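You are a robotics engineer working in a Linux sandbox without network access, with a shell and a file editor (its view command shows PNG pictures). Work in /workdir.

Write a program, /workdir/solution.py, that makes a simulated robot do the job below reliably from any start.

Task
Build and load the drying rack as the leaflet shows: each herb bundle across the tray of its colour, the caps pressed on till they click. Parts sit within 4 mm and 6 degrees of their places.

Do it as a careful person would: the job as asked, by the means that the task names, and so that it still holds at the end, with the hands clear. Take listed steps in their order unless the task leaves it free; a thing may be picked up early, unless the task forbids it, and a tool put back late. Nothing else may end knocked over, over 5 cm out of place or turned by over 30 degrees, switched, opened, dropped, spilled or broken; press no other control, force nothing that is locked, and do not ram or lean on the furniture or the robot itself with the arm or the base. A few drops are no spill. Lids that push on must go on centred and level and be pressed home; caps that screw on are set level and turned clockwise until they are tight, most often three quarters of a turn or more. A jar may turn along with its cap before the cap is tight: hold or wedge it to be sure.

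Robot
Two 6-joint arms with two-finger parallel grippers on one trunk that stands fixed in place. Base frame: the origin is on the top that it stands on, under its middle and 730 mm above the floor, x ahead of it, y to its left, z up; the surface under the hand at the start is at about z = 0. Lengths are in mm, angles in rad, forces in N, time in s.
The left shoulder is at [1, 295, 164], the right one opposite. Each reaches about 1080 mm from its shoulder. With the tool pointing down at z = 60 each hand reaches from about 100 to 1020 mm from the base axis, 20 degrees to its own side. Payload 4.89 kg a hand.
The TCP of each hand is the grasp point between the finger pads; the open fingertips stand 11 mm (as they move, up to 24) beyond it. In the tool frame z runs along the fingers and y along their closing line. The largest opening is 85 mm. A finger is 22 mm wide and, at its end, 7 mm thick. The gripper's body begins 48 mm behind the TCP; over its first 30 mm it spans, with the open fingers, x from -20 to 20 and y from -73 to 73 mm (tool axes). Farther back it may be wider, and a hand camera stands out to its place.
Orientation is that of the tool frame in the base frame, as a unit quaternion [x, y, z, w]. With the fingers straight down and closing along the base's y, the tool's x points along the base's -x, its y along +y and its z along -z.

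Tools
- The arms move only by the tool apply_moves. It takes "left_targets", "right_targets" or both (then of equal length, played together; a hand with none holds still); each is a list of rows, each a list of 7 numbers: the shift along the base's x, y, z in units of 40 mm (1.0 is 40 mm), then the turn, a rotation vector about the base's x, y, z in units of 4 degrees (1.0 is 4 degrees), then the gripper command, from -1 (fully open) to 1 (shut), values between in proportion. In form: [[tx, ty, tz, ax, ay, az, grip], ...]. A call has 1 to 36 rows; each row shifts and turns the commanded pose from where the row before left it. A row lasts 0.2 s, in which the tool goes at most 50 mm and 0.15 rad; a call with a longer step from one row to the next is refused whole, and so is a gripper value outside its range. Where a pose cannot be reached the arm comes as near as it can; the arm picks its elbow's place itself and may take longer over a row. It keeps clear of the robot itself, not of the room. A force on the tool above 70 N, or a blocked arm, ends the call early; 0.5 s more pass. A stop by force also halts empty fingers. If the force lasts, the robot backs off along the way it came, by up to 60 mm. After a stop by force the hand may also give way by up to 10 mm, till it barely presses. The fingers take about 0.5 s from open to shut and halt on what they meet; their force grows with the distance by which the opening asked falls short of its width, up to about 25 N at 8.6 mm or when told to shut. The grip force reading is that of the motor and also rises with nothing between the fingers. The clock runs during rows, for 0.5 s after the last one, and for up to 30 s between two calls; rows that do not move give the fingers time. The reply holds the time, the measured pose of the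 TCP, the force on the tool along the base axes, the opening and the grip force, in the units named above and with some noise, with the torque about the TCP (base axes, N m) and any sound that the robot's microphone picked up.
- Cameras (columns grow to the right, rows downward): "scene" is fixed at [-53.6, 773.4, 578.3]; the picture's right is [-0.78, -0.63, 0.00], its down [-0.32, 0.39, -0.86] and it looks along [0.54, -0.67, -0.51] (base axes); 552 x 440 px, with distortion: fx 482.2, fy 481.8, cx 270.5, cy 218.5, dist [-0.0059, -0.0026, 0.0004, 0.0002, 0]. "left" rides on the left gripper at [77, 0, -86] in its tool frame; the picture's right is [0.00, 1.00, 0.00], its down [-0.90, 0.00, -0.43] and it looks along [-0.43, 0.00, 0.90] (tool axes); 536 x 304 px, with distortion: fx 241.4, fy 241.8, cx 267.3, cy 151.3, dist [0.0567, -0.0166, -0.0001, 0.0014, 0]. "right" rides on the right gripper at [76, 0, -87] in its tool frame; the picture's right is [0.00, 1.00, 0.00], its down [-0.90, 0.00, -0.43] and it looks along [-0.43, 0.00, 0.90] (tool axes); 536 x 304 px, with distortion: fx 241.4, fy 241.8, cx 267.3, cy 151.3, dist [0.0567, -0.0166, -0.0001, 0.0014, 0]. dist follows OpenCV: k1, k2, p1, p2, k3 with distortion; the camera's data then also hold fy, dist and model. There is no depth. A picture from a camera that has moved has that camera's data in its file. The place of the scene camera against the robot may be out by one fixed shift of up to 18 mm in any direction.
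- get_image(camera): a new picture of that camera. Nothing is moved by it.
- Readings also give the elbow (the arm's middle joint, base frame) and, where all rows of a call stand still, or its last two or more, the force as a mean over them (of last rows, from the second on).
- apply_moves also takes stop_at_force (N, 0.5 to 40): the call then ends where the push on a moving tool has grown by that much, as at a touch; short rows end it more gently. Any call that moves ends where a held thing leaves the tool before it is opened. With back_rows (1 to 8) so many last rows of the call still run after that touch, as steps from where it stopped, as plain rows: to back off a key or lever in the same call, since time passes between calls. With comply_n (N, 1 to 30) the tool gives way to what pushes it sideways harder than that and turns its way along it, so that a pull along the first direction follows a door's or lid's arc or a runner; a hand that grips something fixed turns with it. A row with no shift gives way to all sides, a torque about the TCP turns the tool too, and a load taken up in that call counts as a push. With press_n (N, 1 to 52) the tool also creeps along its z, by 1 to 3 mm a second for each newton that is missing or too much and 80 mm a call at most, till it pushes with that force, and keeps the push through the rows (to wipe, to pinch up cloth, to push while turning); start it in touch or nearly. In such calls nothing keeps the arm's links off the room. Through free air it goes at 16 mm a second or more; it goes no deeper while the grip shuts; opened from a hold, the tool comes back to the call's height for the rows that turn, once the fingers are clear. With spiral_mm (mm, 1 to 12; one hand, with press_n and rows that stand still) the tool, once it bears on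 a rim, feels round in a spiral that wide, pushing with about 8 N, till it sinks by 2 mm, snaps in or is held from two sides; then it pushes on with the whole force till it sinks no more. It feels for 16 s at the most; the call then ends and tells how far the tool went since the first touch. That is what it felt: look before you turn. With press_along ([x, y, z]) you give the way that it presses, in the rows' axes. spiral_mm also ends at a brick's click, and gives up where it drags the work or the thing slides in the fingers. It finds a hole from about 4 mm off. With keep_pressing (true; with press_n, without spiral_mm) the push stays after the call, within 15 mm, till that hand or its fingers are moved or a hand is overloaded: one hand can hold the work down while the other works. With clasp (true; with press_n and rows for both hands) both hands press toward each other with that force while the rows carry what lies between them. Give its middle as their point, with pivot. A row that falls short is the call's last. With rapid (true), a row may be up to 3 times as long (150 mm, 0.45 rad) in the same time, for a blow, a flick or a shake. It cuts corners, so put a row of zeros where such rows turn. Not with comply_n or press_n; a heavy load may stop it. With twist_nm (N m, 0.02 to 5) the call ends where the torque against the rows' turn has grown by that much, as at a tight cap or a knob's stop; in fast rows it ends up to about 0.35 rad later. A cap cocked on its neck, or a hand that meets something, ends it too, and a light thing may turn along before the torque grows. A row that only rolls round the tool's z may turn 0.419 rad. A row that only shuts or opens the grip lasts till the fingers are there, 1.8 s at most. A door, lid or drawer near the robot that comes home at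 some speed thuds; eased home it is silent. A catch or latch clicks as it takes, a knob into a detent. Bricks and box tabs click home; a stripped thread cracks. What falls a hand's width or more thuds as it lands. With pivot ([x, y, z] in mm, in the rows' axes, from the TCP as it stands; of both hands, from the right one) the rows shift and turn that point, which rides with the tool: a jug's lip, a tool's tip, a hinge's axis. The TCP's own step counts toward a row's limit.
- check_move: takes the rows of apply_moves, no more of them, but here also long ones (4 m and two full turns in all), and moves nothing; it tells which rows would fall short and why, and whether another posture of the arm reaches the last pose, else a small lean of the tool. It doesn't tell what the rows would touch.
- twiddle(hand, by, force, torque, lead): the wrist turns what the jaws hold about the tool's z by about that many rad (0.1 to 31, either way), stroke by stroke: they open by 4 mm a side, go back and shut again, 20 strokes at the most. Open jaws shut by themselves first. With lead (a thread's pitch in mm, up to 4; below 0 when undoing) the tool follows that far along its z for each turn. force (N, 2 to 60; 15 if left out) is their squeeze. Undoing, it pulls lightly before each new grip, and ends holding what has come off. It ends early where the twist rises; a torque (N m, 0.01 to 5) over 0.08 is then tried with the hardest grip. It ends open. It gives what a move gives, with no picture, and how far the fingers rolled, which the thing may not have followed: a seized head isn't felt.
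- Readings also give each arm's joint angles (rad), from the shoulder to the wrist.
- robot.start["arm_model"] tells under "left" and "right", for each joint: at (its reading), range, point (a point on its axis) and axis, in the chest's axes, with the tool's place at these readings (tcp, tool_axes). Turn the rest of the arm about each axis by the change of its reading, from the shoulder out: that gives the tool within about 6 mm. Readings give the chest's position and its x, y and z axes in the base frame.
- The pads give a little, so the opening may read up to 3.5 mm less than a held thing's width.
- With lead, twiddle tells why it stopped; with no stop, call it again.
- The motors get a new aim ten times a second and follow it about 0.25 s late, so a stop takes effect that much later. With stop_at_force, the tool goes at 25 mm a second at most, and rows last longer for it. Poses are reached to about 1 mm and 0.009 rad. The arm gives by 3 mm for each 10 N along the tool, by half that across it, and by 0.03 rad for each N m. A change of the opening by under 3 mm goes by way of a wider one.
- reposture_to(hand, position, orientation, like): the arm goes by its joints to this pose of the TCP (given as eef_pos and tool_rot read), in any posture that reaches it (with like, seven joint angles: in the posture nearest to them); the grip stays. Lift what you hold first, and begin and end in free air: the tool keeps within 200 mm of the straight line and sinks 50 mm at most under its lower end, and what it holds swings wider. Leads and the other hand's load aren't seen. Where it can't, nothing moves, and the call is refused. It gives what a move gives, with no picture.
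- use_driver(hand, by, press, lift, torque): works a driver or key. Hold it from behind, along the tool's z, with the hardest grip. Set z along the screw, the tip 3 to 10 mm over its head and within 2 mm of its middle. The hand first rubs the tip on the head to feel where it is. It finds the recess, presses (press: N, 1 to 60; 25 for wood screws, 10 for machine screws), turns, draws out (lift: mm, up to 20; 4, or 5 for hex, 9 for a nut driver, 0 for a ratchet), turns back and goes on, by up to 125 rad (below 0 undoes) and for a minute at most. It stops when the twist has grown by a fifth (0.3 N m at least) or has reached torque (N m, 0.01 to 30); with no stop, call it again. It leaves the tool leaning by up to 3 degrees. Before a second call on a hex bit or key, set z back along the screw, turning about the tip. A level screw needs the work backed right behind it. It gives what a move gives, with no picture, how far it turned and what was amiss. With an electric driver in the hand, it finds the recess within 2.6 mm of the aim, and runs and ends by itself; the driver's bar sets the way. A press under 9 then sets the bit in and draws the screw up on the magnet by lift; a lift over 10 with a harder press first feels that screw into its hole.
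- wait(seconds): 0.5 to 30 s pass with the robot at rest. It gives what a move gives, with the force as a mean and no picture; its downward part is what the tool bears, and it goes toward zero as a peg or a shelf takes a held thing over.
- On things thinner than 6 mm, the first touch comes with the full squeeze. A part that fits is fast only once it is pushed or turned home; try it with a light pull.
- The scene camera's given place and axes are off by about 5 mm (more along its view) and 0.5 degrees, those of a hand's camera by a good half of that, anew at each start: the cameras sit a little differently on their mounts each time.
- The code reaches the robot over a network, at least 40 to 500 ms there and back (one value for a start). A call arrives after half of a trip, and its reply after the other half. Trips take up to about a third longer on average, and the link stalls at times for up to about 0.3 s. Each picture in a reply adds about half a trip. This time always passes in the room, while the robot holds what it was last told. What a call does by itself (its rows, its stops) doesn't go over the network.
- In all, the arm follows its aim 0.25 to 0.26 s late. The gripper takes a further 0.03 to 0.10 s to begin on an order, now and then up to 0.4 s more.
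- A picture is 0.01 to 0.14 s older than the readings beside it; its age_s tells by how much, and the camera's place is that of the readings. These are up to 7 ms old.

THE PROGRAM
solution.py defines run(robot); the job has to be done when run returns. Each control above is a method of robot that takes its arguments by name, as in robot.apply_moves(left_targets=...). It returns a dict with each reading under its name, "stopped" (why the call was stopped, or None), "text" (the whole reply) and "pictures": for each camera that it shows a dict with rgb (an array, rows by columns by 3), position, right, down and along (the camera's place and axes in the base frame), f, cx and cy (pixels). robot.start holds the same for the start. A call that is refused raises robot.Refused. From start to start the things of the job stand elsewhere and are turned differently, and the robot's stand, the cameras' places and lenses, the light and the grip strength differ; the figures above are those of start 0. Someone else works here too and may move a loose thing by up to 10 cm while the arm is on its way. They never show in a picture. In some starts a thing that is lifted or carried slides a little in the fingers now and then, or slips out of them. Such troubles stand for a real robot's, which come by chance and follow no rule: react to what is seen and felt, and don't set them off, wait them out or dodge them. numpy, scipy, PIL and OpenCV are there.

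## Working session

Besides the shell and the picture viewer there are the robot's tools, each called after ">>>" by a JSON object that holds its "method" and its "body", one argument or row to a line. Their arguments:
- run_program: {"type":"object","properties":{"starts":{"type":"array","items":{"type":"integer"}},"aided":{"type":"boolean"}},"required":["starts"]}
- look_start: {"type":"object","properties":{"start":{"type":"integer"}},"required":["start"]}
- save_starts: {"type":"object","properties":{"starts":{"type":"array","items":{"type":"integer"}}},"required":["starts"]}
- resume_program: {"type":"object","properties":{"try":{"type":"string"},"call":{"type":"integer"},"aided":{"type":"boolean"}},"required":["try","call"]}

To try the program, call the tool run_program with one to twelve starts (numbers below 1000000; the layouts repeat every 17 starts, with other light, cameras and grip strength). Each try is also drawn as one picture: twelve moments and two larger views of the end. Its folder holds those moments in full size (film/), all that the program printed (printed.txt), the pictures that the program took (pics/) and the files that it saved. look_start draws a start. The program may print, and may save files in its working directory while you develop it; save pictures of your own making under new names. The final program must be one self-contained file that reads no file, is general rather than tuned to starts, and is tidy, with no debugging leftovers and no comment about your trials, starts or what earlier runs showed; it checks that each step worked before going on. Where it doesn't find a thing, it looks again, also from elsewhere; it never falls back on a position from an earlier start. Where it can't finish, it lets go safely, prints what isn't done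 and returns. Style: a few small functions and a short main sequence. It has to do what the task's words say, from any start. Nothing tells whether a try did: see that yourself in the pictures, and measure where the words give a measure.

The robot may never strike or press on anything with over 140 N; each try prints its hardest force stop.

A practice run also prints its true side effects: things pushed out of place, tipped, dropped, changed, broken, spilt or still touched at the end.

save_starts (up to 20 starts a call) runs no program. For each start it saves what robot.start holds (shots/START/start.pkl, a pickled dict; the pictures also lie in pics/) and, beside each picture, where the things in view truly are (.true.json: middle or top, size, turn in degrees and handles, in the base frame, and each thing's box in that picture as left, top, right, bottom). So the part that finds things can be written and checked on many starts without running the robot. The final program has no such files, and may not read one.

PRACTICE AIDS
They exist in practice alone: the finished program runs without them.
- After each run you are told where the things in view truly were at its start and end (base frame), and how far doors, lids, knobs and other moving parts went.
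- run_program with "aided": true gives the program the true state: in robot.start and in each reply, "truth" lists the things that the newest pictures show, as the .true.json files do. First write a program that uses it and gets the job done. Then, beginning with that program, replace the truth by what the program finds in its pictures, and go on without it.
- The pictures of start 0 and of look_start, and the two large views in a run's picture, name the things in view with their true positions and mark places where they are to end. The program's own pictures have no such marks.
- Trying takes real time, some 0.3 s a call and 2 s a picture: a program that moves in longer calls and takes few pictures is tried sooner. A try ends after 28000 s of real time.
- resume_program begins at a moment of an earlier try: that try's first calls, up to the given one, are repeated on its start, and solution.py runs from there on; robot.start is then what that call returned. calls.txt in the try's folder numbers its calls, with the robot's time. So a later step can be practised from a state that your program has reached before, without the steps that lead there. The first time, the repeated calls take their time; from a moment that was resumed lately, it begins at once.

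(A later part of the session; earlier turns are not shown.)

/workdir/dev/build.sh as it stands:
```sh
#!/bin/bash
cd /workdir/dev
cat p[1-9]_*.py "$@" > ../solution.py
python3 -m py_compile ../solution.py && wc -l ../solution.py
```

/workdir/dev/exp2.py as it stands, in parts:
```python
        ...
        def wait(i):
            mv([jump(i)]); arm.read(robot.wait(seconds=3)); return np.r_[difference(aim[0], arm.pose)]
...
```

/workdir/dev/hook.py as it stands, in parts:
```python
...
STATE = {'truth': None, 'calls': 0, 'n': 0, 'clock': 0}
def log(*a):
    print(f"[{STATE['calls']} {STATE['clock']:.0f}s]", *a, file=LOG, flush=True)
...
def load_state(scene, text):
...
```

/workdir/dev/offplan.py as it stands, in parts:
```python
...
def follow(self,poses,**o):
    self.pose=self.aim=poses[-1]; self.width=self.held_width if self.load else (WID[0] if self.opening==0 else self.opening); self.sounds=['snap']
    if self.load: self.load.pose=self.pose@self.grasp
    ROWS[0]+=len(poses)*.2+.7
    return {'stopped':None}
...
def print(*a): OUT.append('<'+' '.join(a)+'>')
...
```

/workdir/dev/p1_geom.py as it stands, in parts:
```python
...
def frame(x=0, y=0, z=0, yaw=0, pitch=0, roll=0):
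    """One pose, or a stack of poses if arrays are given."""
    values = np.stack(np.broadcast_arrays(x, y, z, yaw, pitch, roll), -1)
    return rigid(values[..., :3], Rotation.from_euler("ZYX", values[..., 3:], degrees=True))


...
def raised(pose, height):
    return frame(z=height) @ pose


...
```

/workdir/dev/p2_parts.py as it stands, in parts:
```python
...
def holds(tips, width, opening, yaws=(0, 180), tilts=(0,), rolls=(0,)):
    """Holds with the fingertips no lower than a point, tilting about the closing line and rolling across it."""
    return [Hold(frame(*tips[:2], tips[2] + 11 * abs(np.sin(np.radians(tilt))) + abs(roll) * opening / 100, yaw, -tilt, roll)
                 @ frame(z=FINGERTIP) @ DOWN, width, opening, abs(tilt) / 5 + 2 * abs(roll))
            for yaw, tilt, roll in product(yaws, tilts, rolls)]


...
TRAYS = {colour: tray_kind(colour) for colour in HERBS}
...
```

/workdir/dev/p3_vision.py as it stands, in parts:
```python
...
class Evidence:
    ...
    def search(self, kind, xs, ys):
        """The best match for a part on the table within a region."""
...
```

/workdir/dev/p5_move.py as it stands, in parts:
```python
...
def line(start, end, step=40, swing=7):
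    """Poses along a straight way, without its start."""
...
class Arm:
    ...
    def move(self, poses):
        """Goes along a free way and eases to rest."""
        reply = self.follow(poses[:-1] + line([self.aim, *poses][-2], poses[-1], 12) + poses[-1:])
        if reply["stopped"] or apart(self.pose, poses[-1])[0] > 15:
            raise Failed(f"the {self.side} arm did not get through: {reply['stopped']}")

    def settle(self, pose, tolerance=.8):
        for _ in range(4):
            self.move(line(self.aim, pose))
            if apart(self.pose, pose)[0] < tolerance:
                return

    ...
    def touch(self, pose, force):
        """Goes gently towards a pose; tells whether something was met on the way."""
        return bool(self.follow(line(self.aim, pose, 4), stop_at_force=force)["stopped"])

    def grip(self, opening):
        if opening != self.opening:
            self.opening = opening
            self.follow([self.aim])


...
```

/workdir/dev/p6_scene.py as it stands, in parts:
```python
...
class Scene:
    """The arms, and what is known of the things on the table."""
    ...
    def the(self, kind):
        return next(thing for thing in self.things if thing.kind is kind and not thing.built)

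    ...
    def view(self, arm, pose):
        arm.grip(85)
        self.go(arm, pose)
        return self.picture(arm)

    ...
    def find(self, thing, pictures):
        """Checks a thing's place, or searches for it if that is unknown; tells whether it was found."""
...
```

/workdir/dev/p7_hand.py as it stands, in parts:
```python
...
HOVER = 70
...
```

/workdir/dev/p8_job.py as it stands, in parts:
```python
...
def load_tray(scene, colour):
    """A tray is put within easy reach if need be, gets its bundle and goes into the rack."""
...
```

>>> {"method": "run_program", "body": {
  "starts": [2,5,6,7,8,9,10,12,14,15,16,21],
  "aided": true
}}

```text
start 2: the program ran to its end; ended at 1341 s after 712 calls; force stops 0; side effects: none; picture: runs/015_start2/film.png
truly, at the start (base frame, mm): rack foot middle [384.0, 33.0, 16.0], turned -95.0 degrees; ladder side middle [438.0, 237.0, 121.0], turned -90.0 degrees; top rail middle [390.0, 415.0, 6.0], turned -93.0 degrees; ladder side middle [438.0, 173.0, 121.0], turned -90.0 degrees; top rail middle [516.0, 466.0, 6.0], turned 89.0 degrees; green drying tray middle [214.0, -151.0, 12.0], turned -95.0 degrees; mint bundle middle [449.0, -484.0, 9.0], turned 170.0 degrees; yellow drying tray middle [238.0, 270.0, 12.0], turned 48.0 degrees; chamomile bundle middle [471.0, -173.0, 9.0], turned -97.0 degrees; rose bundle middle [410.0, -386.0, 9.0], turned -100.0 degrees; purple drying tray middle [172.0, 44.0, 12.0], turned 115.0 degrees; lavender bundle middle [398.0, -205.0, 9.0], turned -70.0 degrees; drying sign middle [438.0, 303.0, 54.0], turned 0.0 degrees; dowel cap middle [681.0, -262.0, 9.0], turned -32.0 degrees; dowel cap middle [526.0, -183.0, 9.0], turned -54.0 degrees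; dowel cap middle [532.0, -369.0, 9.0], turned 26.0 degrees
truly, at the end (base frame, mm): rack foot middle [384.0, 33.0, 16.0], turned -95.0 degrees; ladder side middle [378.0, -39.0, 121.0], turned -95.0 degrees; top rail middle [349.0, 35.0, 219.0], turned -94.0 degrees; ladder side middle [390.0, 104.0, 121.0], turned -95.0 degrees; top rail middle [418.0, 30.0, 219.0], turned 85.0 degrees; green drying tray middle [364.0, 34.0, 58.0], turned -94.0 degrees; yellow drying tray middle [367.0, 35.0, 100.0], turned -94.0 degrees; red drying tray middle [365.0, 34.0, 142.0], turned -94.0 degrees; purple drying tray middle [366.0, 35.0, 184.0], turned -95.0 degrees; lavender bundle middle [378.0, 35.0, 185.0], turned -95.0 degrees; drying sign middle [417.0, 30.0, 246.0], turned -95.0 degrees; dowel cap middle [412.0, -42.0, 234.0], turned 9.0 degrees; dowel cap middle [344.0, -36.0, 234.0], turned -69.0 degrees; dowel cap middle [423.0, 101.0, 234.0], turned 30.0 degrees; dowel cap middle [356.0, 107.0, 234.0], turned -154.0 degrees
The rack is built and loaded.

start 5: the program ran to its end; ended at 623 s after 331 calls; force stops 0; side effects: none; picture: runs/015_start5/film.png
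truly, at the start (base frame, mm): rack foot middle [432.0, -99.0, 16.0], turned -96.0 degrees; ladder side middle [438.0, 137.0, 121.0], turned -90.0 degrees; top rail middle [583.0, 249.0, 6.0], turned 130.0 degrees; ladder side middle [438.0, 73.0, 121.0], turned -90.0 degrees; top rail middle [400.0, 382.0, 6.0], turned 97.0 degrees; green drying tray middle [248.0, -292.0, 12.0], turned -76.0 degrees; yellow drying tray middle [279.0, 232.0, 12.0], turned 10.0 degrees; chamomile bundle middle [469.0, -271.0, 9.0], turned 8.0 degrees; red drying tray middle [242.0, -497.0, 12.0], turned 161.0 degrees; rose bundle middle [368.0, -290.0, 9.0], turned -86.0 degrees; lavender bundle middle [512.0, -425.0, 9.0], turned -157.0 degrees; drying sign middle [438.0, 203.0, 54.0], turned 0.0 degrees; dowel cap middle [626.0, -499.0, 9.0], turned -80.0 degrees; dowel cap middle [686.0, -345.0, 9.0], turned -48.0 degrees; dowel cap middle [565.0, -362.0, 9.0], turned 103.0 degrees; rack leaflet middle [632.0, -95.0, 133.0], turned -90.0 degrees
truly, at the end (base frame, mm): rack foot middle [433.0, -99.0, 16.0], turned -96.0 degrees; ladder side middle [426.0, -170.0, 121.0], turned -96.0 degrees; top rail middle [583.0, 249.0, 6.0], turned 130.0 degrees; ladder side middle [439.0, -28.0, 121.0], turned -96.0 degrees; top rail middle [371.0, 378.0, 10.0], turned 96.0 degrees; green drying tray middle [248.0, -292.0, 12.0], turned -76.0 degrees; mint bundle middle [396.0, -435.0, 9.0], turned -87.0 degrees; yellow drying tray middle [279.0, 232.0, 12.0], turned 10.0 degrees; chamomile bundle middle [469.0, -271.0, 9.0], turned 8.0 degrees; red drying tray middle [242.0, -497.0, 12.0], turned 161.0 degrees; rose bundle middle [368.0, -290.0, 9.0], turned -86.0 degrees; purple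 drying tray middle [169.0, -48.0, 12.0], turned -23.0 degrees; lavender bundle middle [512.0, -425.0, 9.0], turned -157.0 degrees; drying sign middle [438.0, 203.0, 54.0], turned 0.0 degrees; dowel cap middle [626.0, -499.0, 9.0], turned -80.0 degrees; dowel cap middle [686.0, -345.0, 9.0], turned -48.0 degrees
Trying again: the ladder side is stuck above its seat
Trying again: the top rail slipped out of the fingers
Trying again: the fingers did not get the top rail
Trying again: the fingers did not get the top rail
Not finished: the fingers did not get the top rail

start 6: the program ran to its end; ended at 993 s after 615 calls; force stops 1, the hardest at 70 N; side effects: none; picture: runs/015_start6/film.png
truly, at the start (base frame, mm): rack foot middle [429.0, -95.0, 16.0], turned 85.0 degrees; ladder side middle [438.0, 137.0, 121.0], turned -90.0 degrees; top rail middle [424.0, 329.0, 6.0], turned -103.0 degrees; ladder side middle [438.0, 73.0, 121.0], turned -90.0 degrees; top rail middle [592.0, 357.0, 6.0], turned 103.0 degrees; green drying tray middle [166.0, -199.0, 12.0], turned 81.0 degrees; mint bundle middle [347.0, -324.0, 9.0], turned 94.0 degrees; yellow drying tray middle [251.0, 374.0, 12.0], turned 52.0 degrees; chamomile bundle middle [425.0, -426.0, 9.0], turned -172.0 degrees; red drying tray middle [204.0, -516.0, 12.0], turned -93.0 degrees; rose bundle middle [181.0, -361.0, 9.0], turned -5.0 degrees; purple drying tray middle [207.0, 49.0, 12.0], turned -139.0 degrees; lavender bundle middle [561.0, -538.0, 9.0], turned 74.0 degrees; drying sign middle [438.0, 203.0, 54.0], turned 0.0 degrees; dowel cap middle [299.0, -209.0, 9.0], turned -121.0 degrees; dowel cap middle [263.0, -367.0, 9.0], turned -7.0 degrees
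truly, at the end (base frame, mm): rack foot middle [428.0, -86.0, 16.0], turned -16.0 degrees; ladder side middle [496.0, -107.0, 121.0], turned -16.0 degrees; top rail middle [438.0, -54.0, 219.0], turned -17.0 degrees; ladder side middle [360.0, -67.0, 121.0], turned -16.0 degrees; top rail middle [419.0, -120.0, 219.0], turned 164.0 degrees; green drying tray middle [170.0, -197.0, 12.0], turned 82.0 degrees; mint bundle middle [134.0, -194.0, 13.0], turned 82.0 degrees; yellow drying tray middle [251.0, 374.0, 12.0], turned 52.0 degrees; chamomile bundle middle [425.0, -426.0, 9.0], turned -172.0 degrees; purple drying tray middle [207.0, 49.0, 12.0], turned -139.0 degrees; lavender bundle middle [561.0, -538.0, 9.0], turned 74.0 degrees; drying sign middle [438.0, 203.0, 54.0], turned 0.0 degrees; dowel cap middle [351.0, -100.0, 234.0], turned -126.0 degrees; dowel cap middle [487.0, -139.0, 234.0], turned -35.0 degrees; dowel cap middle [370.0, -34.0, 234.0], turned 26.0 degrees; dowel cap middle [506.0, -74.0, 234.0], turned -39.0 degrees
Trying again: the green tray caught on the rack
Trying again: the green tray caught on the rack
Trying again: the fingers did not get the mint bundle
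Not finished: the fingers did not get the mint bundle

start 7: the program ran to its end; ended at 204 s after 114 calls; force stops 0; side effects: none; picture: runs/015_start7/film.png
truly, at the start (base frame, mm): rack foot middle [415.0, 36.0, 16.0], turned -96.0 degrees; ladder side middle [438.0, 237.0, 121.0], turned -90.0 degrees; top rail middle [379.0, 385.0, 6.0], turned -93.0 degrees; ladder side middle [438.0, 173.0, 121.0], turned -90.0 degrees; top rail middle [596.0, 438.0, 6.0], turned -84.0 degrees; green drying tray middle [227.0, -256.0, 12.0], turned 159.0 degrees; mint bundle middle [373.0, -413.0, 9.0], turned 91.0 degrees; yellow drying tray middle [280.0, 380.0, 12.0], turned -98.0 degrees; chamomile bundle middle [243.0, 70.0, 9.0], turned -180.0 degrees; rose bundle middle [406.0, -171.0, 9.0], turned -13.0 degrees; purple drying tray middle [201.0, 197.0, 12.0], turned -14.0 degrees; lavender bundle middle [479.0, -372.0, 9.0], turned 92.0 degrees; drying sign middle [438.0, 303.0, 54.0], turned 0.0 degrees; dowel cap middle [268.0, -145.0, 9.0], turned -96.0 degrees; dowel cap middle [237.0, -4.0, 9.0], turned -47.0 degrees; dowel cap middle [568.0, -309.0, 9.0], turned -56.0 degrees
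truly, at the end (base frame, mm): rack foot middle [415.0, 36.0, 16.0], turned -96.0 degrees; ladder side middle [438.0, 240.0, 121.0], turned -90.0 degrees; top rail middle [379.0, 385.0, 6.0], turned -93.0 degrees; ladder side middle [445.0, 208.0, 143.0], turned -89.0 degrees; green drying tray middle [227.0, -256.0, 12.0], turned 159.0 degrees; mint bundle middle [373.0, -413.0, 9.0], turned 91.0 degrees; yellow drying tray middle [280.0, 380.0, 12.0], turned -98.0 degrees; chamomile bundle middle [243.0, 70.0, 9.0], turned -180.0 degrees; red drying tray middle [226.0, -467.0, 12.0], turned 78.0 degrees; rose bundle middle [406.0, -171.0, 9.0], turned -13.0 degrees; purple drying tray middle [201.0, 197.0, 12.0], turned -14.0 degrees; lavender bundle middle [479.0, -372.0, 9.0], turned 92.0 degrees; drying sign middle [438.0, 303.0, 54.0], turned 0.0 degrees; dowel cap middle [435.0, -234.0, 9.0], turned 62.0 degrees; dowel cap middle [268.0, -145.0, 9.0], turned -96.0 degrees; dowel cap middle [237.0, -4.0, 9.0], turned -47.0 degrees
Trying again: the ladder side slipped out of the fingers
CRASH

start 8: the program ran to its end; ended at 1123 s after 549 calls; force stops 0; side effects: none; picture: runs/015_start8/film.png
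truly, at the start (base frame, mm): rack foot middle [393.0, 45.0, 16.0], turned 1.0 degrees; ladder side middle [438.0, 237.0, 121.0], turned -90.0 degrees; top rail middle [349.0, 402.0, 6.0], turned -95.0 degrees; ladder side middle [438.0, 173.0, 121.0], turned -90.0 degrees; top rail middle [493.0, 425.0, 6.0], turned 114.0 degrees; green drying tray middle [179.0, -28.0, 12.0], turned 107.0 degrees; mint bundle middle [348.0, -336.0, 9.0], turned -96.0 degrees; yellow drying tray middle [216.0, 467.0, 12.0], turned -58.0 degrees; chamomile bundle middle [438.0, -188.0, 9.0], turned -111.0 degrees; red drying tray middle [209.0, -275.0, 12.0], turned -59.0 degrees; rose bundle middle [451.0, -71.0, 9.0], turned 32.0 degrees; purple drying tray middle [270.0, 207.0, 12.0], turned -91.0 degrees; lavender bundle middle [436.0, -333.0, 9.0], turned -78.0 degrees; drying sign middle [438.0, 303.0, 54.0], turned 0.0 degrees; dowel cap middle [657.0, -286.0, 9.0], turned -109.0 degrees; dowel cap middle [542.0, -341.0, 9.0], turned 168.0 degrees
truly, at the end (base frame, mm): rack foot middle [392.0, 49.0, 16.0], turned 1.0 degrees; ladder side middle [463.0, 51.0, 121.0], turned -179.0 degrees; top rail middle [392.0, 83.0, 219.0], turned -179.0 degrees; ladder side middle [321.0, 48.0, 121.0], turned -179.0 degrees; top rail middle [393.0, 15.0, 219.0], turned -179.0 degrees; green drying tray middle [391.0, 35.0, 58.0], turned 1.0 degrees; mint bundle middle [392.0, 45.0, 59.0], turned -180.0 degrees; yellow drying tray middle [451.0, 490.0, 12.0], turned -29.0 degrees; chamomile bundle middle [467.0, 522.0, 13.0], turned 151.0 degrees; red drying tray middle [209.0, -275.0, 12.0], turned -59.0 degrees; rose bundle middle [451.0, -71.0, 9.0], turned 32.0 degrees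; purple drying tray middle [270.0, 207.0, 12.0], turned -91.0 degrees; lavender bundle middle [436.0, -333.0, 9.0], turned -78.0 degrees; drying sign middle [438.0, 303.0, 54.0], turned 0.0 degrees; dowel cap middle [463.0, 85.0, 234.0], turned -120.0 degrees; dowel cap middle [464.0, 17.0, 234.0], turned 158.0 degrees
Trying again: the yellow tray caught on the rack
Trying again: the yellow tray caught on the rack
Trying again: the fingers did not get the chamomile bundle
Not finished: the fingers did not get the chamomile bundle

start 9: the program ran to its end; ended at 1180 s after 674 calls; force stops 0; side effects: none; picture: runs/015_start9/film.png
truly, at the start (base frame, mm): rack foot middle [409.0, -71.0, 16.0], turned -95.0 degrees; ladder side middle [438.0, 137.0, 121.0], turned -90.0 degrees; top rail middle [340.0, 329.0, 6.0], turned -89.0 degrees; ladder side middle [438.0, 73.0, 121.0], turned -90.0 degrees; top rail middle [494.0, 345.0, 6.0], turned 25.0 degrees; green drying tray middle [201.0, -261.0, 12.0], turned 68.0 degrees; mint bundle middle [416.0, -436.0, 9.0], turned -131.0 degrees; yellow drying tray middle [197.0, 194.0, 12.0], turned 10.0 degrees; chamomile bundle middle [479.0, -322.0, 9.0], turned -58.0 degrees; rose bundle middle [370.0, -322.0, 9.0], turned -129.0 degrees; purple drying tray middle [196.0, -56.0, 12.0], turned 57.0 degrees; lavender bundle middle [581.0, -519.0, 9.0], turned 62.0 degrees; drying sign middle [438.0, 203.0, 54.0], turned 0.0 degrees; dowel cap middle [674.0, -371.0, 9.0], turned 176.0 degrees; dowel cap middle [385.0, -243.0, 9.0], turned -82.0 degrees; dowel cap middle [645.0, -253.0, 9.0], turned 118.0 degrees
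truly, at the end (base frame, mm): rack foot middle [410.0, -71.0, 16.0], turned -95.0 degrees; ladder side middle [404.0, -142.0, 121.0], turned -95.0 degrees; top rail middle [443.0, -73.0, 219.0], turned -95.0 degrees; ladder side middle [415.0, 0.0, 121.0], turned -95.0 degrees; top rail middle [376.0, -68.0, 219.0], turned 85.0 degrees; green drying tray middle [391.0, -69.0, 58.0], turned -95.0 degrees; yellow drying tray middle [389.0, -69.0, 100.0], turned -95.0 degrees; red drying tray middle [393.0, -69.0, 142.0], turned -95.0 degrees; purple drying tray middle [392.0, -69.0, 184.0], turned -95.0 degrees; lavender bundle middle [403.0, -69.0, 185.0], turned 85.0 degrees; drying sign middle [443.0, -74.0, 246.0], turned -94.0 degrees; dowel cap middle [449.0, -3.0, 234.0], turned -159.0 degrees; dowel cap middle [381.0, 3.0, 234.0], turned -77.0 degrees; dowel cap middle [438.0, -144.0, 234.0], turned 129.0 degrees; dowel cap middle [370.0, -139.0, 234.0], turned -45.0 degrees
Trying again: the chamomile bundle slipped out of the fingers
The rack is built and loaded.

start 10: the program ran to its end; ended at 1114 s after 673 calls; force stops 0; side effects: none; picture: runs/015_start10/film.png
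truly, at the start (base frame, mm): rack foot middle [335.0, 6.0, 16.0], turned -23.0 degrees; ladder side middle [438.0, 237.0, 121.0], turned -90.0 degrees; top rail middle [345.0, 447.0, 6.0], turned 175.0 degrees; ladder side middle [438.0, 173.0, 121.0], turned -90.0 degrees; top rail middle [592.0, 410.0, 6.0], turned 97.0 degrees; green drying tray middle [158.0, -218.0, 12.0], turned -93.0 degrees; mint bundle middle [448.0, -345.0, 9.0], turned -85.0 degrees; yellow drying tray middle [227.0, 344.0, 12.0], turned 178.0 degrees; chamomile bundle middle [473.0, -197.0, 9.0], turned 128.0 degrees; red drying tray middle [271.0, -474.0, 12.0], turned -91.0 degrees; rose bundle middle [584.0, -328.0, 9.0], turned 110.0 degrees; purple drying tray middle [228.0, 175.0, 12.0], turned 175.0 degrees; lavender bundle middle [312.0, -169.0, 9.0], turned -122.0 degrees; drying sign middle [438.0, 303.0, 54.0], turned 0.0 degrees; dowel cap middle [476.0, -78.0, 9.0], turned -163.0 degrees; dowel cap middle [480.0, 20.0, 9.0], turned 60.0 degrees
truly, at the end (base frame, mm): rack foot middle [335.0, 6.0, 16.0], turned -23.0 degrees; ladder side middle [401.0, -22.0, 121.0], turned -23.0 degrees; top rail middle [349.0, 36.0, 219.0], turned 157.0 degrees; ladder side middle [269.0, 33.0, 121.0], turned -23.0 degrees; top rail middle [322.0, -26.0, 219.0], turned 157.0 degrees; green drying tray middle [326.0, -13.0, 58.0], turned -23.0 degrees; mint bundle middle [327.0, 1.0, 59.0], turned -24.0 degrees; yellow drying tray middle [329.0, -11.0, 100.0], turned -23.0 degrees; red drying tray middle [327.0, -13.0, 142.0], turned -23.0 degrees; purple drying tray middle [328.0, -13.0, 184.0], turned -23.0 degrees; lavender bundle middle [330.0, -3.0, 185.0], turned 158.0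 degrees; drying sign middle [349.0, 36.0, 246.0], turned -23.0 degrees; dowel cap middle [256.0, 1.0, 234.0], turned -125.0 degrees; dowel cap middle [387.0, -53.0, 234.0], turned 13.0 degrees; dowel cap middle [282.0, 64.0, 234.0], turned -99.0 degrees; dowel cap middle [414.0, 9.0, 234.0], turned 48.0 degrees
Trying again: the fingers did not get the cap
The rack is built and loaded.

start 12: the program ran to its end; ended at 1313 s after 736 calls; force stops 0; side effects: none; picture: runs/015_start12/film.png
truly, at the start (base frame, mm): rack foot middle [401.0, 26.0, 16.0], turned -96.0 degrees; ladder side middle [438.0, 237.0, 121.0], turned -90.0 degrees; top rail middle [576.0, 492.0, 6.0], turned -173.0 degrees; ladder side middle [438.0, 173.0, 121.0], turned -90.0 degrees; top rail middle [599.0, 316.0, 6.0], turned -162.0 degrees; green drying tray middle [199.0, 75.0, 12.0], turned -86.0 degrees; mint bundle middle [281.0, -151.0, 9.0], turned 0.0 degrees; yellow drying tray middle [267.0, 461.0, 12.0], turned 58.0 degrees; chamomile bundle middle [580.0, -269.0, 9.0], turned 106.0 degrees; red drying tray middle [317.0, -408.0, 12.0], turned -37.0 degrees; rose bundle middle [432.0, -242.0, 9.0], turned -116.0 degrees; purple drying tray middle [245.0, 252.0, 12.0], turned -15.0 degrees; lavender bundle middle [526.0, -416.0, 9.0], turned 62.0 degrees; drying sign middle [438.0, 303.0, 54.0], turned 0.0 degrees; dowel cap middle [415.0, -133.0, 9.0], turned -134.0 degrees; dowel cap middle [511.0, -235.0, 9.0], turned 107.0 degrees
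truly, at the end (base frame, mm): rack foot middle [401.0, 26.0, 16.0], turned -96.0 degrees; ladder side middle [393.0, -45.0, 121.0], turned -96.0 degrees; top rail middle [435.0, 22.0, 219.0], turned -97.0 degrees; ladder side middle [409.0, 96.0, 121.0], turned -96.0 degrees; top rail middle [367.0, 30.0, 219.0], turned -97.0 degrees; green drying tray middle [383.0, 27.0, 58.0], turned -96.0 degrees; mint bundle middle [395.0, 24.0, 59.0], turned 83.0 degrees; yellow drying tray middle [385.0, 26.0, 100.0], turned -96.0 degrees; red drying tray middle [383.0, 29.0, 142.0], turned -96.0 degrees; rose bundle middle [396.0, 27.0, 143.0], turned -96.0 degrees; purple drying tray middle [385.0, 29.0, 184.0], turned -96.0 degrees; lavender bundle middle [396.0, 27.0, 185.0], turned 83.0 degrees; drying sign middle [435.0, 22.0, 246.0], turned -96.0 degrees; dowel cap middle [359.0, -41.0, 234.0], turned 9.0 degrees; dowel cap middle [427.0, -49.0, 234.0], turned -130.0 degrees; dowel cap middle [376.0, 100.0, 234.0], turned 111.0 degrees
Trying again: the fingers did not get the cap
Trying again: the right arm has no free way
The rack is built and loaded.

start 14: the program ran to its end; ended at 1198 s after 697 calls; force stops 0; side effects: none; picture: runs/015_start14/film.png
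truly, at the start (base frame, mm): rack foot middle [406.0, -63.0, 16.0], turned 173.0 degrees; ladder side middle [438.0, 137.0, 121.0], turned -90.0 degrees; top rail middle [559.0, 334.0, 6.0], turned 87.0 degrees; ladder side middle [438.0, 73.0, 121.0], turned -90.0 degrees; top rail middle [327.0, 321.0, 6.0], turned 94.0 degrees; mint bundle middle [592.0, -358.0, 9.0], turned -8.0 degrees; yellow drying tray middle [193.0, 226.0, 12.0], turned 136.0 degrees; chamomile bundle middle [499.0, -316.0, 9.0], turned -87.0 degrees; red drying tray middle [234.0, -516.0, 12.0], turned 127.0 degrees; rose bundle middle [379.0, -223.0, 9.0], turned -112.0 degrees; lavender bundle middle [483.0, -436.0, 9.0], turned 180.0 degrees; drying sign middle [438.0, 203.0, 54.0], turned 0.0 degrees; dowel cap middle [437.0, 35.0, 9.0], turned -103.0 degrees; dowel cap middle [503.0, -503.0, 9.0], turned -159.0 degrees; dowel cap middle [447.0, -200.0, 9.0], turned 148.0 degrees; dowel cap middle [596.0, -479.0, 9.0], turned 148.0 degrees
truly, at the end (base frame, mm): rack foot middle [406.0, -70.0, 16.0], turned 173.0 degrees; ladder side middle [335.0, -61.0, 121.0], turned -7.0 degrees; top rail middle [411.0, -36.0, 219.0], turned 172.0 degrees; ladder side middle [476.0, -79.0, 121.0], turned -7.0 degrees; top rail middle [402.0, -104.0, 219.0], turned 173.0 degrees; green drying tray middle [407.0, -52.0, 58.0], turned 172.0 degrees; mint bundle middle [405.0, -64.0, 59.0], turned -9.0 degrees; yellow drying tray middle [179.0, 214.0, 12.0], turned 137.0 degrees; red drying tray middle [234.0, -516.0, 12.0], turned 127.0 degrees; rose bundle middle [379.0, -223.0, 9.0], turned -112.0 degrees; purple drying tray middle [199.0, -125.0, 12.0], turned 1.0 degrees; lavender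 bundle middle [483.0, -436.0, 9.0], turned 180.0 degrees; drying sign middle [438.0, 203.0, 54.0], turned 0.0 degrees; rack leaflet middle [632.0, -95.0, 133.0], turned -90.0 degrees
Trying again: the yellow tray caught on the rack
Trying again: the yellow tray caught on the rack
Trying again: the yellow tray caught on the rack
Not finished: the left arm has no free way

start 15: the program ran to its end; ended at 1111 s after 658 calls; force stops 0; side effects: none; picture: runs/015_start15/film.png
truly, at the start (base frame, mm): rack foot middle [408.0, -76.0, 16.0], turned 82.0 degrees; ladder side middle [438.0, 137.0, 121.0], turned -90.0 degrees; top rail middle [193.0, 131.0, 6.0], turned -176.0 degrees; ladder side middle [438.0, 73.0, 121.0], turned -90.0 degrees; top rail middle [511.0, 343.0, 6.0], turned 166.0 degrees; green drying tray middle [240.0, -246.0, 12.0], turned -87.0 degrees; mint bundle middle [323.0, -397.0, 9.0], turned -84.0 degrees; yellow drying tray middle [189.0, 274.0, 12.0], turned -39.0 degrees; chamomile bundle middle [449.0, -305.0, 9.0], turned -99.0 degrees; red drying tray middle [259.0, -540.0, 12.0], turned 167.0 degrees; rose bundle middle [388.0, -295.0, 9.0], turned -90.0 degrees; purple drying tray middle [205.0, -13.0, 12.0], turned 32.0 degrees; lavender bundle middle [418.0, -543.0, 9.0], turned -134.0 degrees; drying sign middle [438.0, 203.0, 54.0], turned 0.0 degrees; dowel cap middle [443.0, -215.0, 9.0], turned -30.0 degrees; dowel cap middle [589.0, -381.0, 9.0], turned 77.0 degrees
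truly, at the end (base frame, mm): rack foot middle [345.0, -16.0, 16.0], turned -60.0 degrees; ladder side middle [381.0, -78.0, 121.0], turned -60.0 degrees; top rail middle [316.0, -34.0, 219.0], turned 120.0 degrees; ladder side middle [310.0, 45.0, 121.0], turned -60.0 degrees; top rail middle [375.0, 1.0, 219.0], turned 120.0 degrees; green drying tray middle [332.0, -24.0, 58.0], turned -60.0 degrees; mint bundle middle [341.0, -11.0, 59.0], turned -60.0 degrees; yellow drying tray middle [266.0, 297.0, 12.0], turned 75.0 degrees; chamomile bundle middle [231.0, 308.0, 13.0], turned 75.0 degrees; red drying tray middle [259.0, -540.0, 12.0], turned 167.0 degrees; rose bundle middle [388.0, -295.0, 9.0], turned -90.0 degrees; purple drying tray middle [175.0, 17.0, 12.0], turned 64.0 degrees; lavender bundle middle [418.0, -543.0, 9.0], turned -134.0 degrees; drying sign middle [438.0, 203.0, 54.0], turned 0.0 degrees; dowel cap middle [352.0, -95.0, 234.0], turned -50.0 degrees; dowel cap middle [410.0, -60.0, 234.0], turned 43.0 degrees
Trying again: the fingers did not get the top rail
Trying again: the yellow tray caught on the rack
Trying again: the fingers did not get the chamomile bundle
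Trying again: the fingers did not get the chamomile bundle
Not finished: the fingers did not get the chamomile bundle

start 16: the program ran to its end; ended at 1289 s after 672 calls; force stops 0; side effects: none; picture: runs/015_start16/film.png
truly, at the start (base frame, mm): rack foot middle [427.0, -24.0, 16.0], turned 91.0 degrees; ladder side middle [438.0, 187.0, 121.0], turned -90.0 degrees; top rail middle [514.0, 349.0, 6.0], turned 150.0 degrees; ladder side middle [438.0, 123.0, 121.0], turned -90.0 degrees; top rail middle [346.0, 373.0, 6.0], turned -48.0 degrees; green drying tray middle [241.0, -221.0, 12.0], turned 26.0 degrees; mint bundle middle [479.0, -368.0, 9.0], turned -89.0 degrees; yellow drying tray middle [280.0, 202.0, 12.0], turned -93.0 degrees; chamomile bundle middle [461.0, -228.0, 9.0], turned 106.0 degrees; red drying tray middle [203.0, -437.0, 12.0], turned 74.0 degrees; rose bundle middle [382.0, -240.0, 9.0], turned -85.0 degrees; purple drying tray middle [208.0, 1.0, 12.0], turned -80.0 degrees; lavender bundle middle [384.0, -456.0, 9.0], turned -72.0 degrees; drying sign middle [438.0, 253.0, 54.0], turned 0.0 degrees; dowel cap middle [408.0, -376.0, 9.0], turned -91.0 degrees; dowel cap middle [311.0, -444.0, 9.0], turned 73.0 degrees
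truly, at the end (base frame, mm): rack foot middle [403.0, -23.0, 16.0], turned 167.0 degrees; ladder side middle [334.0, -7.0, 121.0], turned -13.0 degrees; top rail middle [411.0, 10.0, 219.0], turned 167.0 degrees; ladder side middle [473.0, -40.0, 121.0], turned -13.0 degrees; top rail middle [396.0, -56.0, 219.0], turned -13.0 degrees; green drying tray middle [409.0, -4.0, 58.0], turned 167.0 degrees; mint bundle middle [407.0, -16.0, 59.0], turned -12.0 degrees; yellow drying tray middle [407.0, -5.0, 100.0], turned 167.0 degrees; chamomile bundle middle [403.0, -15.0, 101.0], turned 167.0 degrees; red drying tray middle [407.0, -3.0, 142.0], turned 166.0 degrees; purple drying tray middle [409.0, -3.0, 184.0], turned 167.0 degrees; lavender bundle middle [408.0, -14.0, 185.0], turned -13.0 degrees; drying sign middle [397.0, -55.0, 246.0], turned 167.0 degrees; dowel cap middle [481.0, -7.0, 234.0], turned -94.0 degrees; dowel cap middle [341.0, 26.0, 234.0], turned 73.0 degrees; dowel cap middle [326.0, -40.0, 234.0], turned 37.0 degrees
The rack is built and loaded.

start 21: the program ran to its end; ended at 1511 s after 796 calls; force stops 0; side effects: none; picture: runs/015_start21/film.png
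truly, at the start (base frame, mm): rack foot middle [397.0, 29.0, 16.0], turned -86.0 degrees; ladder side middle [438.0, 237.0, 121.0], turned -90.0 degrees; top rail middle [489.0, 348.0, 6.0], turned 4.0 degrees; ladder side middle [438.0, 173.0, 121.0], turned -90.0 degrees; top rail middle [473.0, 454.0, 6.0], turned -134.0 degrees; green drying tray middle [148.0, -208.0, 12.0], turned 41.0 degrees; mint bundle middle [537.0, -257.0, 9.0], turned -176.0 degrees; yellow drying tray middle [275.0, 438.0, 12.0], turned 134.0 degrees; chamomile bundle middle [479.0, -160.0, 9.0], turned -100.0 degrees; red drying tray middle [215.0, -426.0, 12.0], turned 132.0 degrees; rose bundle middle [224.0, -65.0, 9.0], turned -12.0 degrees; purple drying tray middle [169.0, 157.0, 12.0], turned -43.0 degrees; lavender bundle middle [323.0, -181.0, 9.0], turned 80.0 degrees; drying sign middle [438.0, 303.0, 54.0], turned 0.0 degrees; dowel cap middle [613.0, -283.0, 9.0], turned -5.0 degrees; dowel cap middle [518.0, -351.0, 9.0], turned 50.0 degrees
truly, at the end (base frame, mm): rack foot middle [397.0, 29.0, 16.0], turned -86.0 degrees; ladder side middle [402.0, -42.0, 121.0], turned -86.0 degrees; top rail middle [363.0, 27.0, 219.0], turned 94.0 degrees; ladder side middle [392.0, 99.0, 121.0], turned -86.0 degrees; top rail middle [431.0, 31.0, 219.0], turned -86.0 degrees; green drying tray middle [379.0, 27.0, 58.0], turned -87.0 degrees; yellow drying tray middle [380.0, 28.0, 100.0], turned -87.0 degrees; red drying tray middle [378.0, 28.0, 142.0], turned -86.0 degrees; purple drying tray middle [377.0, 27.0, 184.0], turned -86.0 degrees; lavender bundle middle [388.0, 25.0, 185.0], turned -86.0 degrees; drying sign middle [430.0, 31.0, 246.0], turned -86.0 degrees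; dowel cap middle [426.0, 102.0, 234.0], turned 16.0 degrees; dowel cap middle [436.0, -40.0, 234.0], turned 61.0 degrees; dowel cap middle [358.0, 97.0, 234.0], turned -105.0 degrees; dowel cap middle [368.0, -44.0, 234.0], turned -3.0 degrees
Trying again: the fingers did not get the cap
Trying again: the cap is out of reach
Trying again: something is under the red tray
The rack is built and loaded.
```

```bash
cd /workdir/runs; grep -h 'DROP\|LIES' 015*/log.txt | cut -c1-170; for k in 6 8 14 15; do echo -- $k; grep -B5 'PRINT.*caught' 015_start$k/log.txt | grep 'grasp\|load\|touch\|reply' | cut -c1-175; done; echo -- 5; grep -B7 'PRINT.*stuck' 015_start5/log.txt | cut -c1-170
```

```text
[197 375s] DROP top rail [399.1 381.5  70.3  97.1   0.2   0. ] w 0.0 est position: [-0.1, -0.1, 164.0]|chest axes: [[1.0, 0.0, 0.0], [0.0, 1.0, 0.0], [0.0, 0.0, 1.0]]|sto
[209 400s] LIES [('top rail', [583.0, 249.0, 6.0], 0), ('top rail', [360.0, 377.0, 10.0], 90)]
[74 144s] DROP ladder side [436.6 174.3  75.2  90.1  -0.    0.2] w 0.0 ]|chest axes: [[1.0, 0.0, 0.0], [0.0, 1.0, 0.0], [0.0, 0.0, 1.0]]|head pan, tilt: [-0.047, 1.068]|s
[85 162s] LIES [('ladder side', [438.0, 240.0, 121.0], 1), ('ladder side', [445.0, 208.0, 143.0], 15)]
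[343 632s] DROP chamomile bundle [231.4  71.3  70.4   7.2  -0.1  -0.4] w 0.0 hest position: [-0.1, 0.3, 163.9]|chest axes: [[1.0, 0.0, 0.0], [0.0, 1.0, 0.0], [0.0, 0.0, 1
[354 646s] LIES [('chamomile bundle', [231.0, 71.0, 9.0], 0)]
-- 6
[377 606s]   grasp green tray right [  -0.   -60.8   27.9  -90.    22.  -180. ] w 15.9
[382 622s]   load 0.29 [ 0.1  0.6  0.4 -0.  -0.   0.1] err [ 0.2  2.5 10.8] yaw -0.1 truetilt 15 w 15.9 d026_load
[384 625s]   touch 2.5 True [  -0.7 -108.6   58.2   -0.     0.2   -0. ] [-0.8  0.6 -0.2] 15.9
[514 819s]   grasp green tray right [  -0.   -60.8   27.9  -90.    22.  -180. ] w 16.2
[517 829s]    reply: the right upper arm leant on something, up to 4 N
[519 835s]   load 0.3 [-0.   0.3  0.4 -0.   0.   0.4] err [ 2.2  4.5 16. ] yaw -1.8 truetilt 23 w 16.2 d038_load
[524 841s]   touch 2.5 True [  -0.8 -106.8   56.3   -0.1    0.3    0.2] [-0.3  0.4 -0.7] 16.2
-- 8
[349 722s]   grasp yellow tray left [  -0.   -62.3   27.9  -90.    26.  -180. ] w 15.6
[355 745s]   load 0.41 [ 0.1 -2.1 -4.2 -0.1  0.1 -2. ] err [0.3 0.2 6.2] yaw 0.2 truetilt 13 w 15.6 d034_load
[358 750s]   touch 2.5 True [  0.5 -99.4  99.7  -0.2   0.1   0. ] [-0.2  0.4 -0.7] 15.6
[452 930s]   grasp yellow tray left [  -0.   -62.3   27.9  -90.    26.  -180. ] w 16.0
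[458 953s]   load 0.35 [-0.  -3.5 -5.2  0.  -0.1 -2.5] err [-0.5  1.4 13.2] yaw -0.2 truetilt 24 w 15.6 d042_load
[460 956s]   touch 2.5 True [   0.7 -104.1   99.1   -0.5   -0.    -0.2] [ 0.6 -0.6  0.8] 15.6
-- 14
[393 714s]   grasp yellow tray left [  -0.   -62.3   27.9  -90.    26.  -180. ] w 16.1
[397 722s]   load 0.49 [ 0.2 -2.1 -5.6  0.  -0.2 -2.5] err [-0.5 -0.4  7.2] yaw 0.1 truetilt 16 w 15.6 d036_load
[399 725s]   touch 2.5 True [ -0.  -95.9  98.5   0.1   0.3  -0.4] [-0.4 -0.8 -0.2] 15.6
[497 882s]   grasp yellow tray left [  -0.   -62.3   27.9  -90.    26.  -180. ] w 15.9
[501 889s]   load 0.4 [ 0.1 -0.3 -4.9  0.1 -0.2 -2.3] err [ 0.1 -1.7  6.5] yaw -0.2 truetilt 15 w 15.9 d044_load
[503 892s]   touch 2.5 True [  0.2 -96.7  99.3  -0.    0.3  -0.1] [ 0.5 -0.3 -0.6] 15.8
[597 1043s]   grasp yellow tray left [  -0.   -62.3   27.9  -90.    26.  -180. ] w 16.0
[602 1055s]   load 0.51 [ 0.  -0.8 -4.8  0.1 -0.2 -2.3] err [ 0.2 -1.8  6.7] yaw -0.0 truetilt 16 w 16.0 d052_load
[604 1058s]   touch 2.5 True [ -0.8 -95.6  97.4   0.3   0.4  -0.3] [ 0.1 -0.2 -0.5] 16.0
-- 15
[513 873s]   grasp yellow tray right [  -0.   -62.3   27.9  -90.    26.  -180. ] w 16.2
[519 893s]   load 0.3 [-0.  -3.  -5.9  0.1 -0.1 -2.6] err [ 0.9  2.  14.3] yaw 0.1 truetilt 26 w 15.2 d042_load
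[524 899s]   touch 2.5 True [  -0.1 -116.3   98.4    0.     0.2    0.1] [-0.2  0.3 -0.6] 15.2
-- 5
[59 127s] STATE 59_mount_ladderside
[64 146s]   find ladder side 1 OK  0.58 [437.3  72.4   6.   90.2] err [-0.7 -0.6 -0.5] yaw 0.2 truetilt 0 d001_find
[72 158s]   grasp ladder side left [  0.    0.  206.5 -90.    0.  180. ] w 9.4
[77 164s]   rack 0.65 [ 0.5  0.1 -0.3] err [ 0.6 -0.1 -0. ] yaw 0.3 truetilt 0 
[77 164s]   load 0.62 [-0.2 -0.5 -2.2 -0.2 -0.  -0.1] err [-0.1 -0.4  4.3] yaw 0.2 truetilt 0 w 9.9 d002_load
[79 169s]   touch 3 True [-70.3   0.6  10.2 180.    0.1  -0.1] [0.1 0.6 0.6] 9.9
[80 170s]   touch 6 True [-70.3   0.4  10.2 180.    0.1  -0.1] [0.3 0.4 0.9] 9.9
[80 170s] PRINT Trying again: the ladder side is stuck above its seat
```

```bash
cd /workdir/runs; python3 - <<'EOF'
import re,glob
for run in sorted(glob.glob('01[45]_*')):
    out=[];g=None
    for l in open(run+'/log.txt'):
        m=re.search(r'(\d+)s\]   grasp (\w+) tray (\w+) \[(.*)\] w (.*)',l)
        if m: g=m; continue
        if 'grasp' in l: g=None
        m=re.search(r'(\d+)s\]   load .*truetilt (\d+) w ([\d.]+)',l)
        if m and g: out.append(f"{g[2][0]}{g[3][0].upper()}{float(g[4].split()[4]):.0f}/{int(m[1])-int(g[1])}s:{m[2]}"); g=None
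    sl=[re.search(r'err \[(.*)\]',l)[1].split()[2] for l in open(run+'/log.txt') if '  load' in l and 'err' in l and re.search(r'load [\d.]+ \[\s*(\S+)\s+(\S+)\s+(\S+)',l) and abs(float(re.search(r'load [\d.]+ \[\s*(\S+)\s+(\S+)\s+(\S+)',l)[3]))>1.8 and not re.search(r'w 1[56]\.',l)]
    print(run,' '.join(out),sl)
EOF
```

```text
014_start0 gR26/12s:0 yR26/7s:0 rR18/5s:0 pR18/11s:0 []
014_start1  []
014_start11 gR22/10s:0 []
014_start13 gR22/8s:1 yR30/15s:1 rR18/10s:0 pL18/8s:0 []
014_start3  []
014_start4  []
015_start10 gR22/17s:0 yR26/11s:0 rR18/8s:0 pR18/13s:0 []
015_start12 gL22/5s:0 yL26/20s:1 rR18/12s:0 pL18/13s:0 []
015_start14 gR22/22s:0 yL26/8s:16 yL26/7s:15 yL26/12s:16 []
015_start15 gR22/11s:0 yR26/20s:26 []
015_start16 gR22/25s:0 yL26/10s:0 rR18/34s:0 pR18/14s:0 []
015_start2 gL18/22s:0 yL26/21s:1 rR18/18s:1 pL18/10s:0 []
015_start21 gR22/19s:0 yL26/23s:0 rR18/15s:0 pL18/14s:0 []
015_start5  ['4.3']
015_start6 gR22/16s:15 gR22/16s:23 []
015_start7  []
015_start8 gL22/23s:1 yL26/23s:13 yL26/23s:24 []
015_start9 gR18/26s:6 yL26/15s:1 rR18/16s:0 pR18/7s:0 []
```

```bash
cd /workdir/dev; ls ../runs/015_start14/state_*yellow*; cat > mkres.sh <<'EOF'
#!/bin/bash
# usage: mkres.sh statefile expfile
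cd /workdir/dev; (echo "SAVED = $(cat $1)"; cat $2) > /tmp/res.py
cat >> /tmp/res.py <<'PY'
def _run(robot):
    scene = Scene(robot); load_state(scene, SAVED); experiment(scene)
PY
./build.sh hook.py hook2.py /tmp/res.py
EOF
chmod +x mkres.sh; cat > exp4.py <<'EOF'
def slide_in(scene, colour, plan):
    tray, arm = scene.the(TRAYS[colour]), plan.arm
    def tilt():
        scene.robot.get_image(camera=arm.side)
        return [u['tilt'] for u in STATE['truth'] if u['name'] == 'yellow drying tray']
    for y, z, t in ((-52, 2, 26), (-50, 2, 26), (-49.5, .5, 26), (-52, .5, 26), (-52, 2, 18), (-50, .5, 18), (-48, .5, 30)):
        h = holds((0, y, z), 16, 34, (90,), (t,))[0]
        out = []
        for opening in (0, 11):
            scene.find(tray, [scene.view(arm, raised(tray.pose @ h.pose, HOVER))])
            take = tray.pose @ h.pose
            arm.grip(34); arm.settle(take @ frame(z=-30)); arm.touch(take, 5); arm.settle(take); arm.grip(opening)
            f0 = scene.robot.wait(seconds=2)
            arm.move(line(arm.aim, raised(arm.aim, 25), 14)); a = tilt()
            f1 = scene.robot.wait(seconds=6); b = tilt()
            arm.follow([raised(arm.aim, d) for d in (0, 30) * 6] + [arm.aim]); c = tilt()
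            out.append((opening, arm.width, a, b, c, f1[arm.side + '_ft_force'][2], f1[arm.side + '_wrist_torque'], f1[arm.side + '_grip_force']))
            arm.move(line(arm.aim, take, 8)); arm.grip(34); arm.move(line(arm.aim, take @ frame(z=-40), 20))
        log('EXP', y, z, t, out)
def experiment(scene):
    load_tray(scene, 'yellow')
EOF
./mkres.sh ../runs/015_start14/state_*yellow* exp4.py
```

```text
../runs/015_start14/state_342_load_tray_yellow.txt
1489 ../solution.py
```

>>> {"method": "resume_program", "body": {
  "try": "015_start14",
  "call": 342,
  "aided": true
}}

```text
start 14: the program ran to its end; ended at 1108 s after 323 calls; force stops 0; side effects: none; picture: runs/016_start14/film.png
truly, at the start (base frame, mm): rack foot middle [406.0, -63.0, 16.0], turned 173.0 degrees; ladder side middle [438.0, 137.0, 121.0], turned -90.0 degrees; top rail middle [559.0, 334.0, 6.0], turned 87.0 degrees; ladder side middle [438.0, 73.0, 121.0], turned -90.0 degrees; top rail middle [327.0, 321.0, 6.0], turned 94.0 degrees; mint bundle middle [592.0, -358.0, 9.0], turned -8.0 degrees; yellow drying tray middle [193.0, 226.0, 12.0], turned 136.0 degrees; chamomile bundle middle [499.0, -316.0, 9.0], turned -87.0 degrees; red drying tray middle [234.0, -516.0, 12.0], turned 127.0 degrees; rose bundle middle [379.0, -223.0, 9.0], turned -112.0 degrees; lavender bundle middle [483.0, -436.0, 9.0], turned 180.0 degrees; drying sign middle [438.0, 203.0, 54.0], turned 0.0 degrees; dowel cap middle [437.0, 35.0, 9.0], turned -103.0 degrees; dowel cap middle [503.0, -503.0, 9.0], turned -159.0 degrees; dowel cap middle [447.0, -200.0, 9.0], turned 148.0 degrees; dowel cap middle [596.0, -479.0, 9.0], turned 148.0 degrees
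truly, at the end (base frame, mm): rack foot middle [406.0, -63.0, 16.0], turned 173.0 degrees; ladder side middle [335.0, -54.0, 121.0], turned -7.0 degrees; ladder side middle [477.0, -70.0, 121.0], turned -7.0 degrees; top rail middle [402.0, -97.0, 219.0], turned 174.0 degrees; green drying tray middle [407.0, -44.0, 58.0], turned 173.0 degrees; mint bundle middle [405.0, -56.0, 59.0], turned -8.0 degrees; yellow drying tray middle [195.0, 227.0, 12.0], turned 135.0 degrees; chamomile bundle middle [166.0, 204.0, 13.0], turned -45.0 degrees; red drying tray middle [234.0, -516.0, 12.0], turned 127.0 degrees; rose bundle middle [379.0, -223.0, 9.0], turned -112.0 degrees; purple drying tray middle [199.0, -125.0, 12.0], turned 1.0 degrees; lavender bundle middle [483.0, -436.0, 9.0], turned 180.0 degrees; drying sign middle [438.0, 203.0, 54.0], turned 0.0 degrees
```

```bash
cd /workdir/runs; grep 'EXP\|Error\|Failed' 016*/log.txt | cut -c1-250
```

```text
[422 762s] EXP -52 2 26 [(0, 15.5, [14], [14], [14], -0.4, [-0.02, 0.01, -0.02], 29.0), (11, 15.6, [14], [14], [14], 0.1, [0.02, 0.01, 0.0], 18.3)]
[463 821s] EXP -50 2 26 [(0, 16.0, [14], [14], [14], -1.2, [-0.04, 0.03, 0.04], 28.3), (11, 16.3, [14], [14], [14], -1.1, [0.01, -0.03, 0.01], 17.6)]
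[501 876s] EXP -49.5 0.5 26 [(0, 16.2, [0], [0], [0], -0.9, [0.02, 0.02, 0.01], 28.7), (11, 16.1, [0], [0], [1], -0.7, [0.03, -0.02, 0.0], 18.1)]
[541 933s] EXP -52 0.5 26 [(0, 15.8, [0], [1], [14], -1.6, [0.02, -0.03, -0.02], 28.2), (11, 15.9, [14], [14], [13], -0.6, [0.0, -0.02, 0.02], 19.1)]
[585 994s] EXP -52 2 18 [(0, 16.1, [0], [0], [0], -0.9, [0.03, 0.0, 0.02], 28.5), (11, 15.7, [0], [0], [13], 0.3, [0.04, 0.01, 0.01], 18.1)]
[626 1051s] EXP -50 0.5 18 [(0, 16.1, [0], [0], [0], -0.5, [0.02, -0.07, 0.01], 28.6), (11, 16.2, [0], [0], [0], -0.6, [0.01, -0.02, -0.05], 18.7)]
[665 1108s] EXP -48 0.5 30 [(0, 15.7, [0], [1], [14], -1.5, [0.03, -0.05, -0.02], 28.8), (11, 16.1, [0], [1], [15], -0.4, [0.05, -0.06, 0.0], 19.4)]
```

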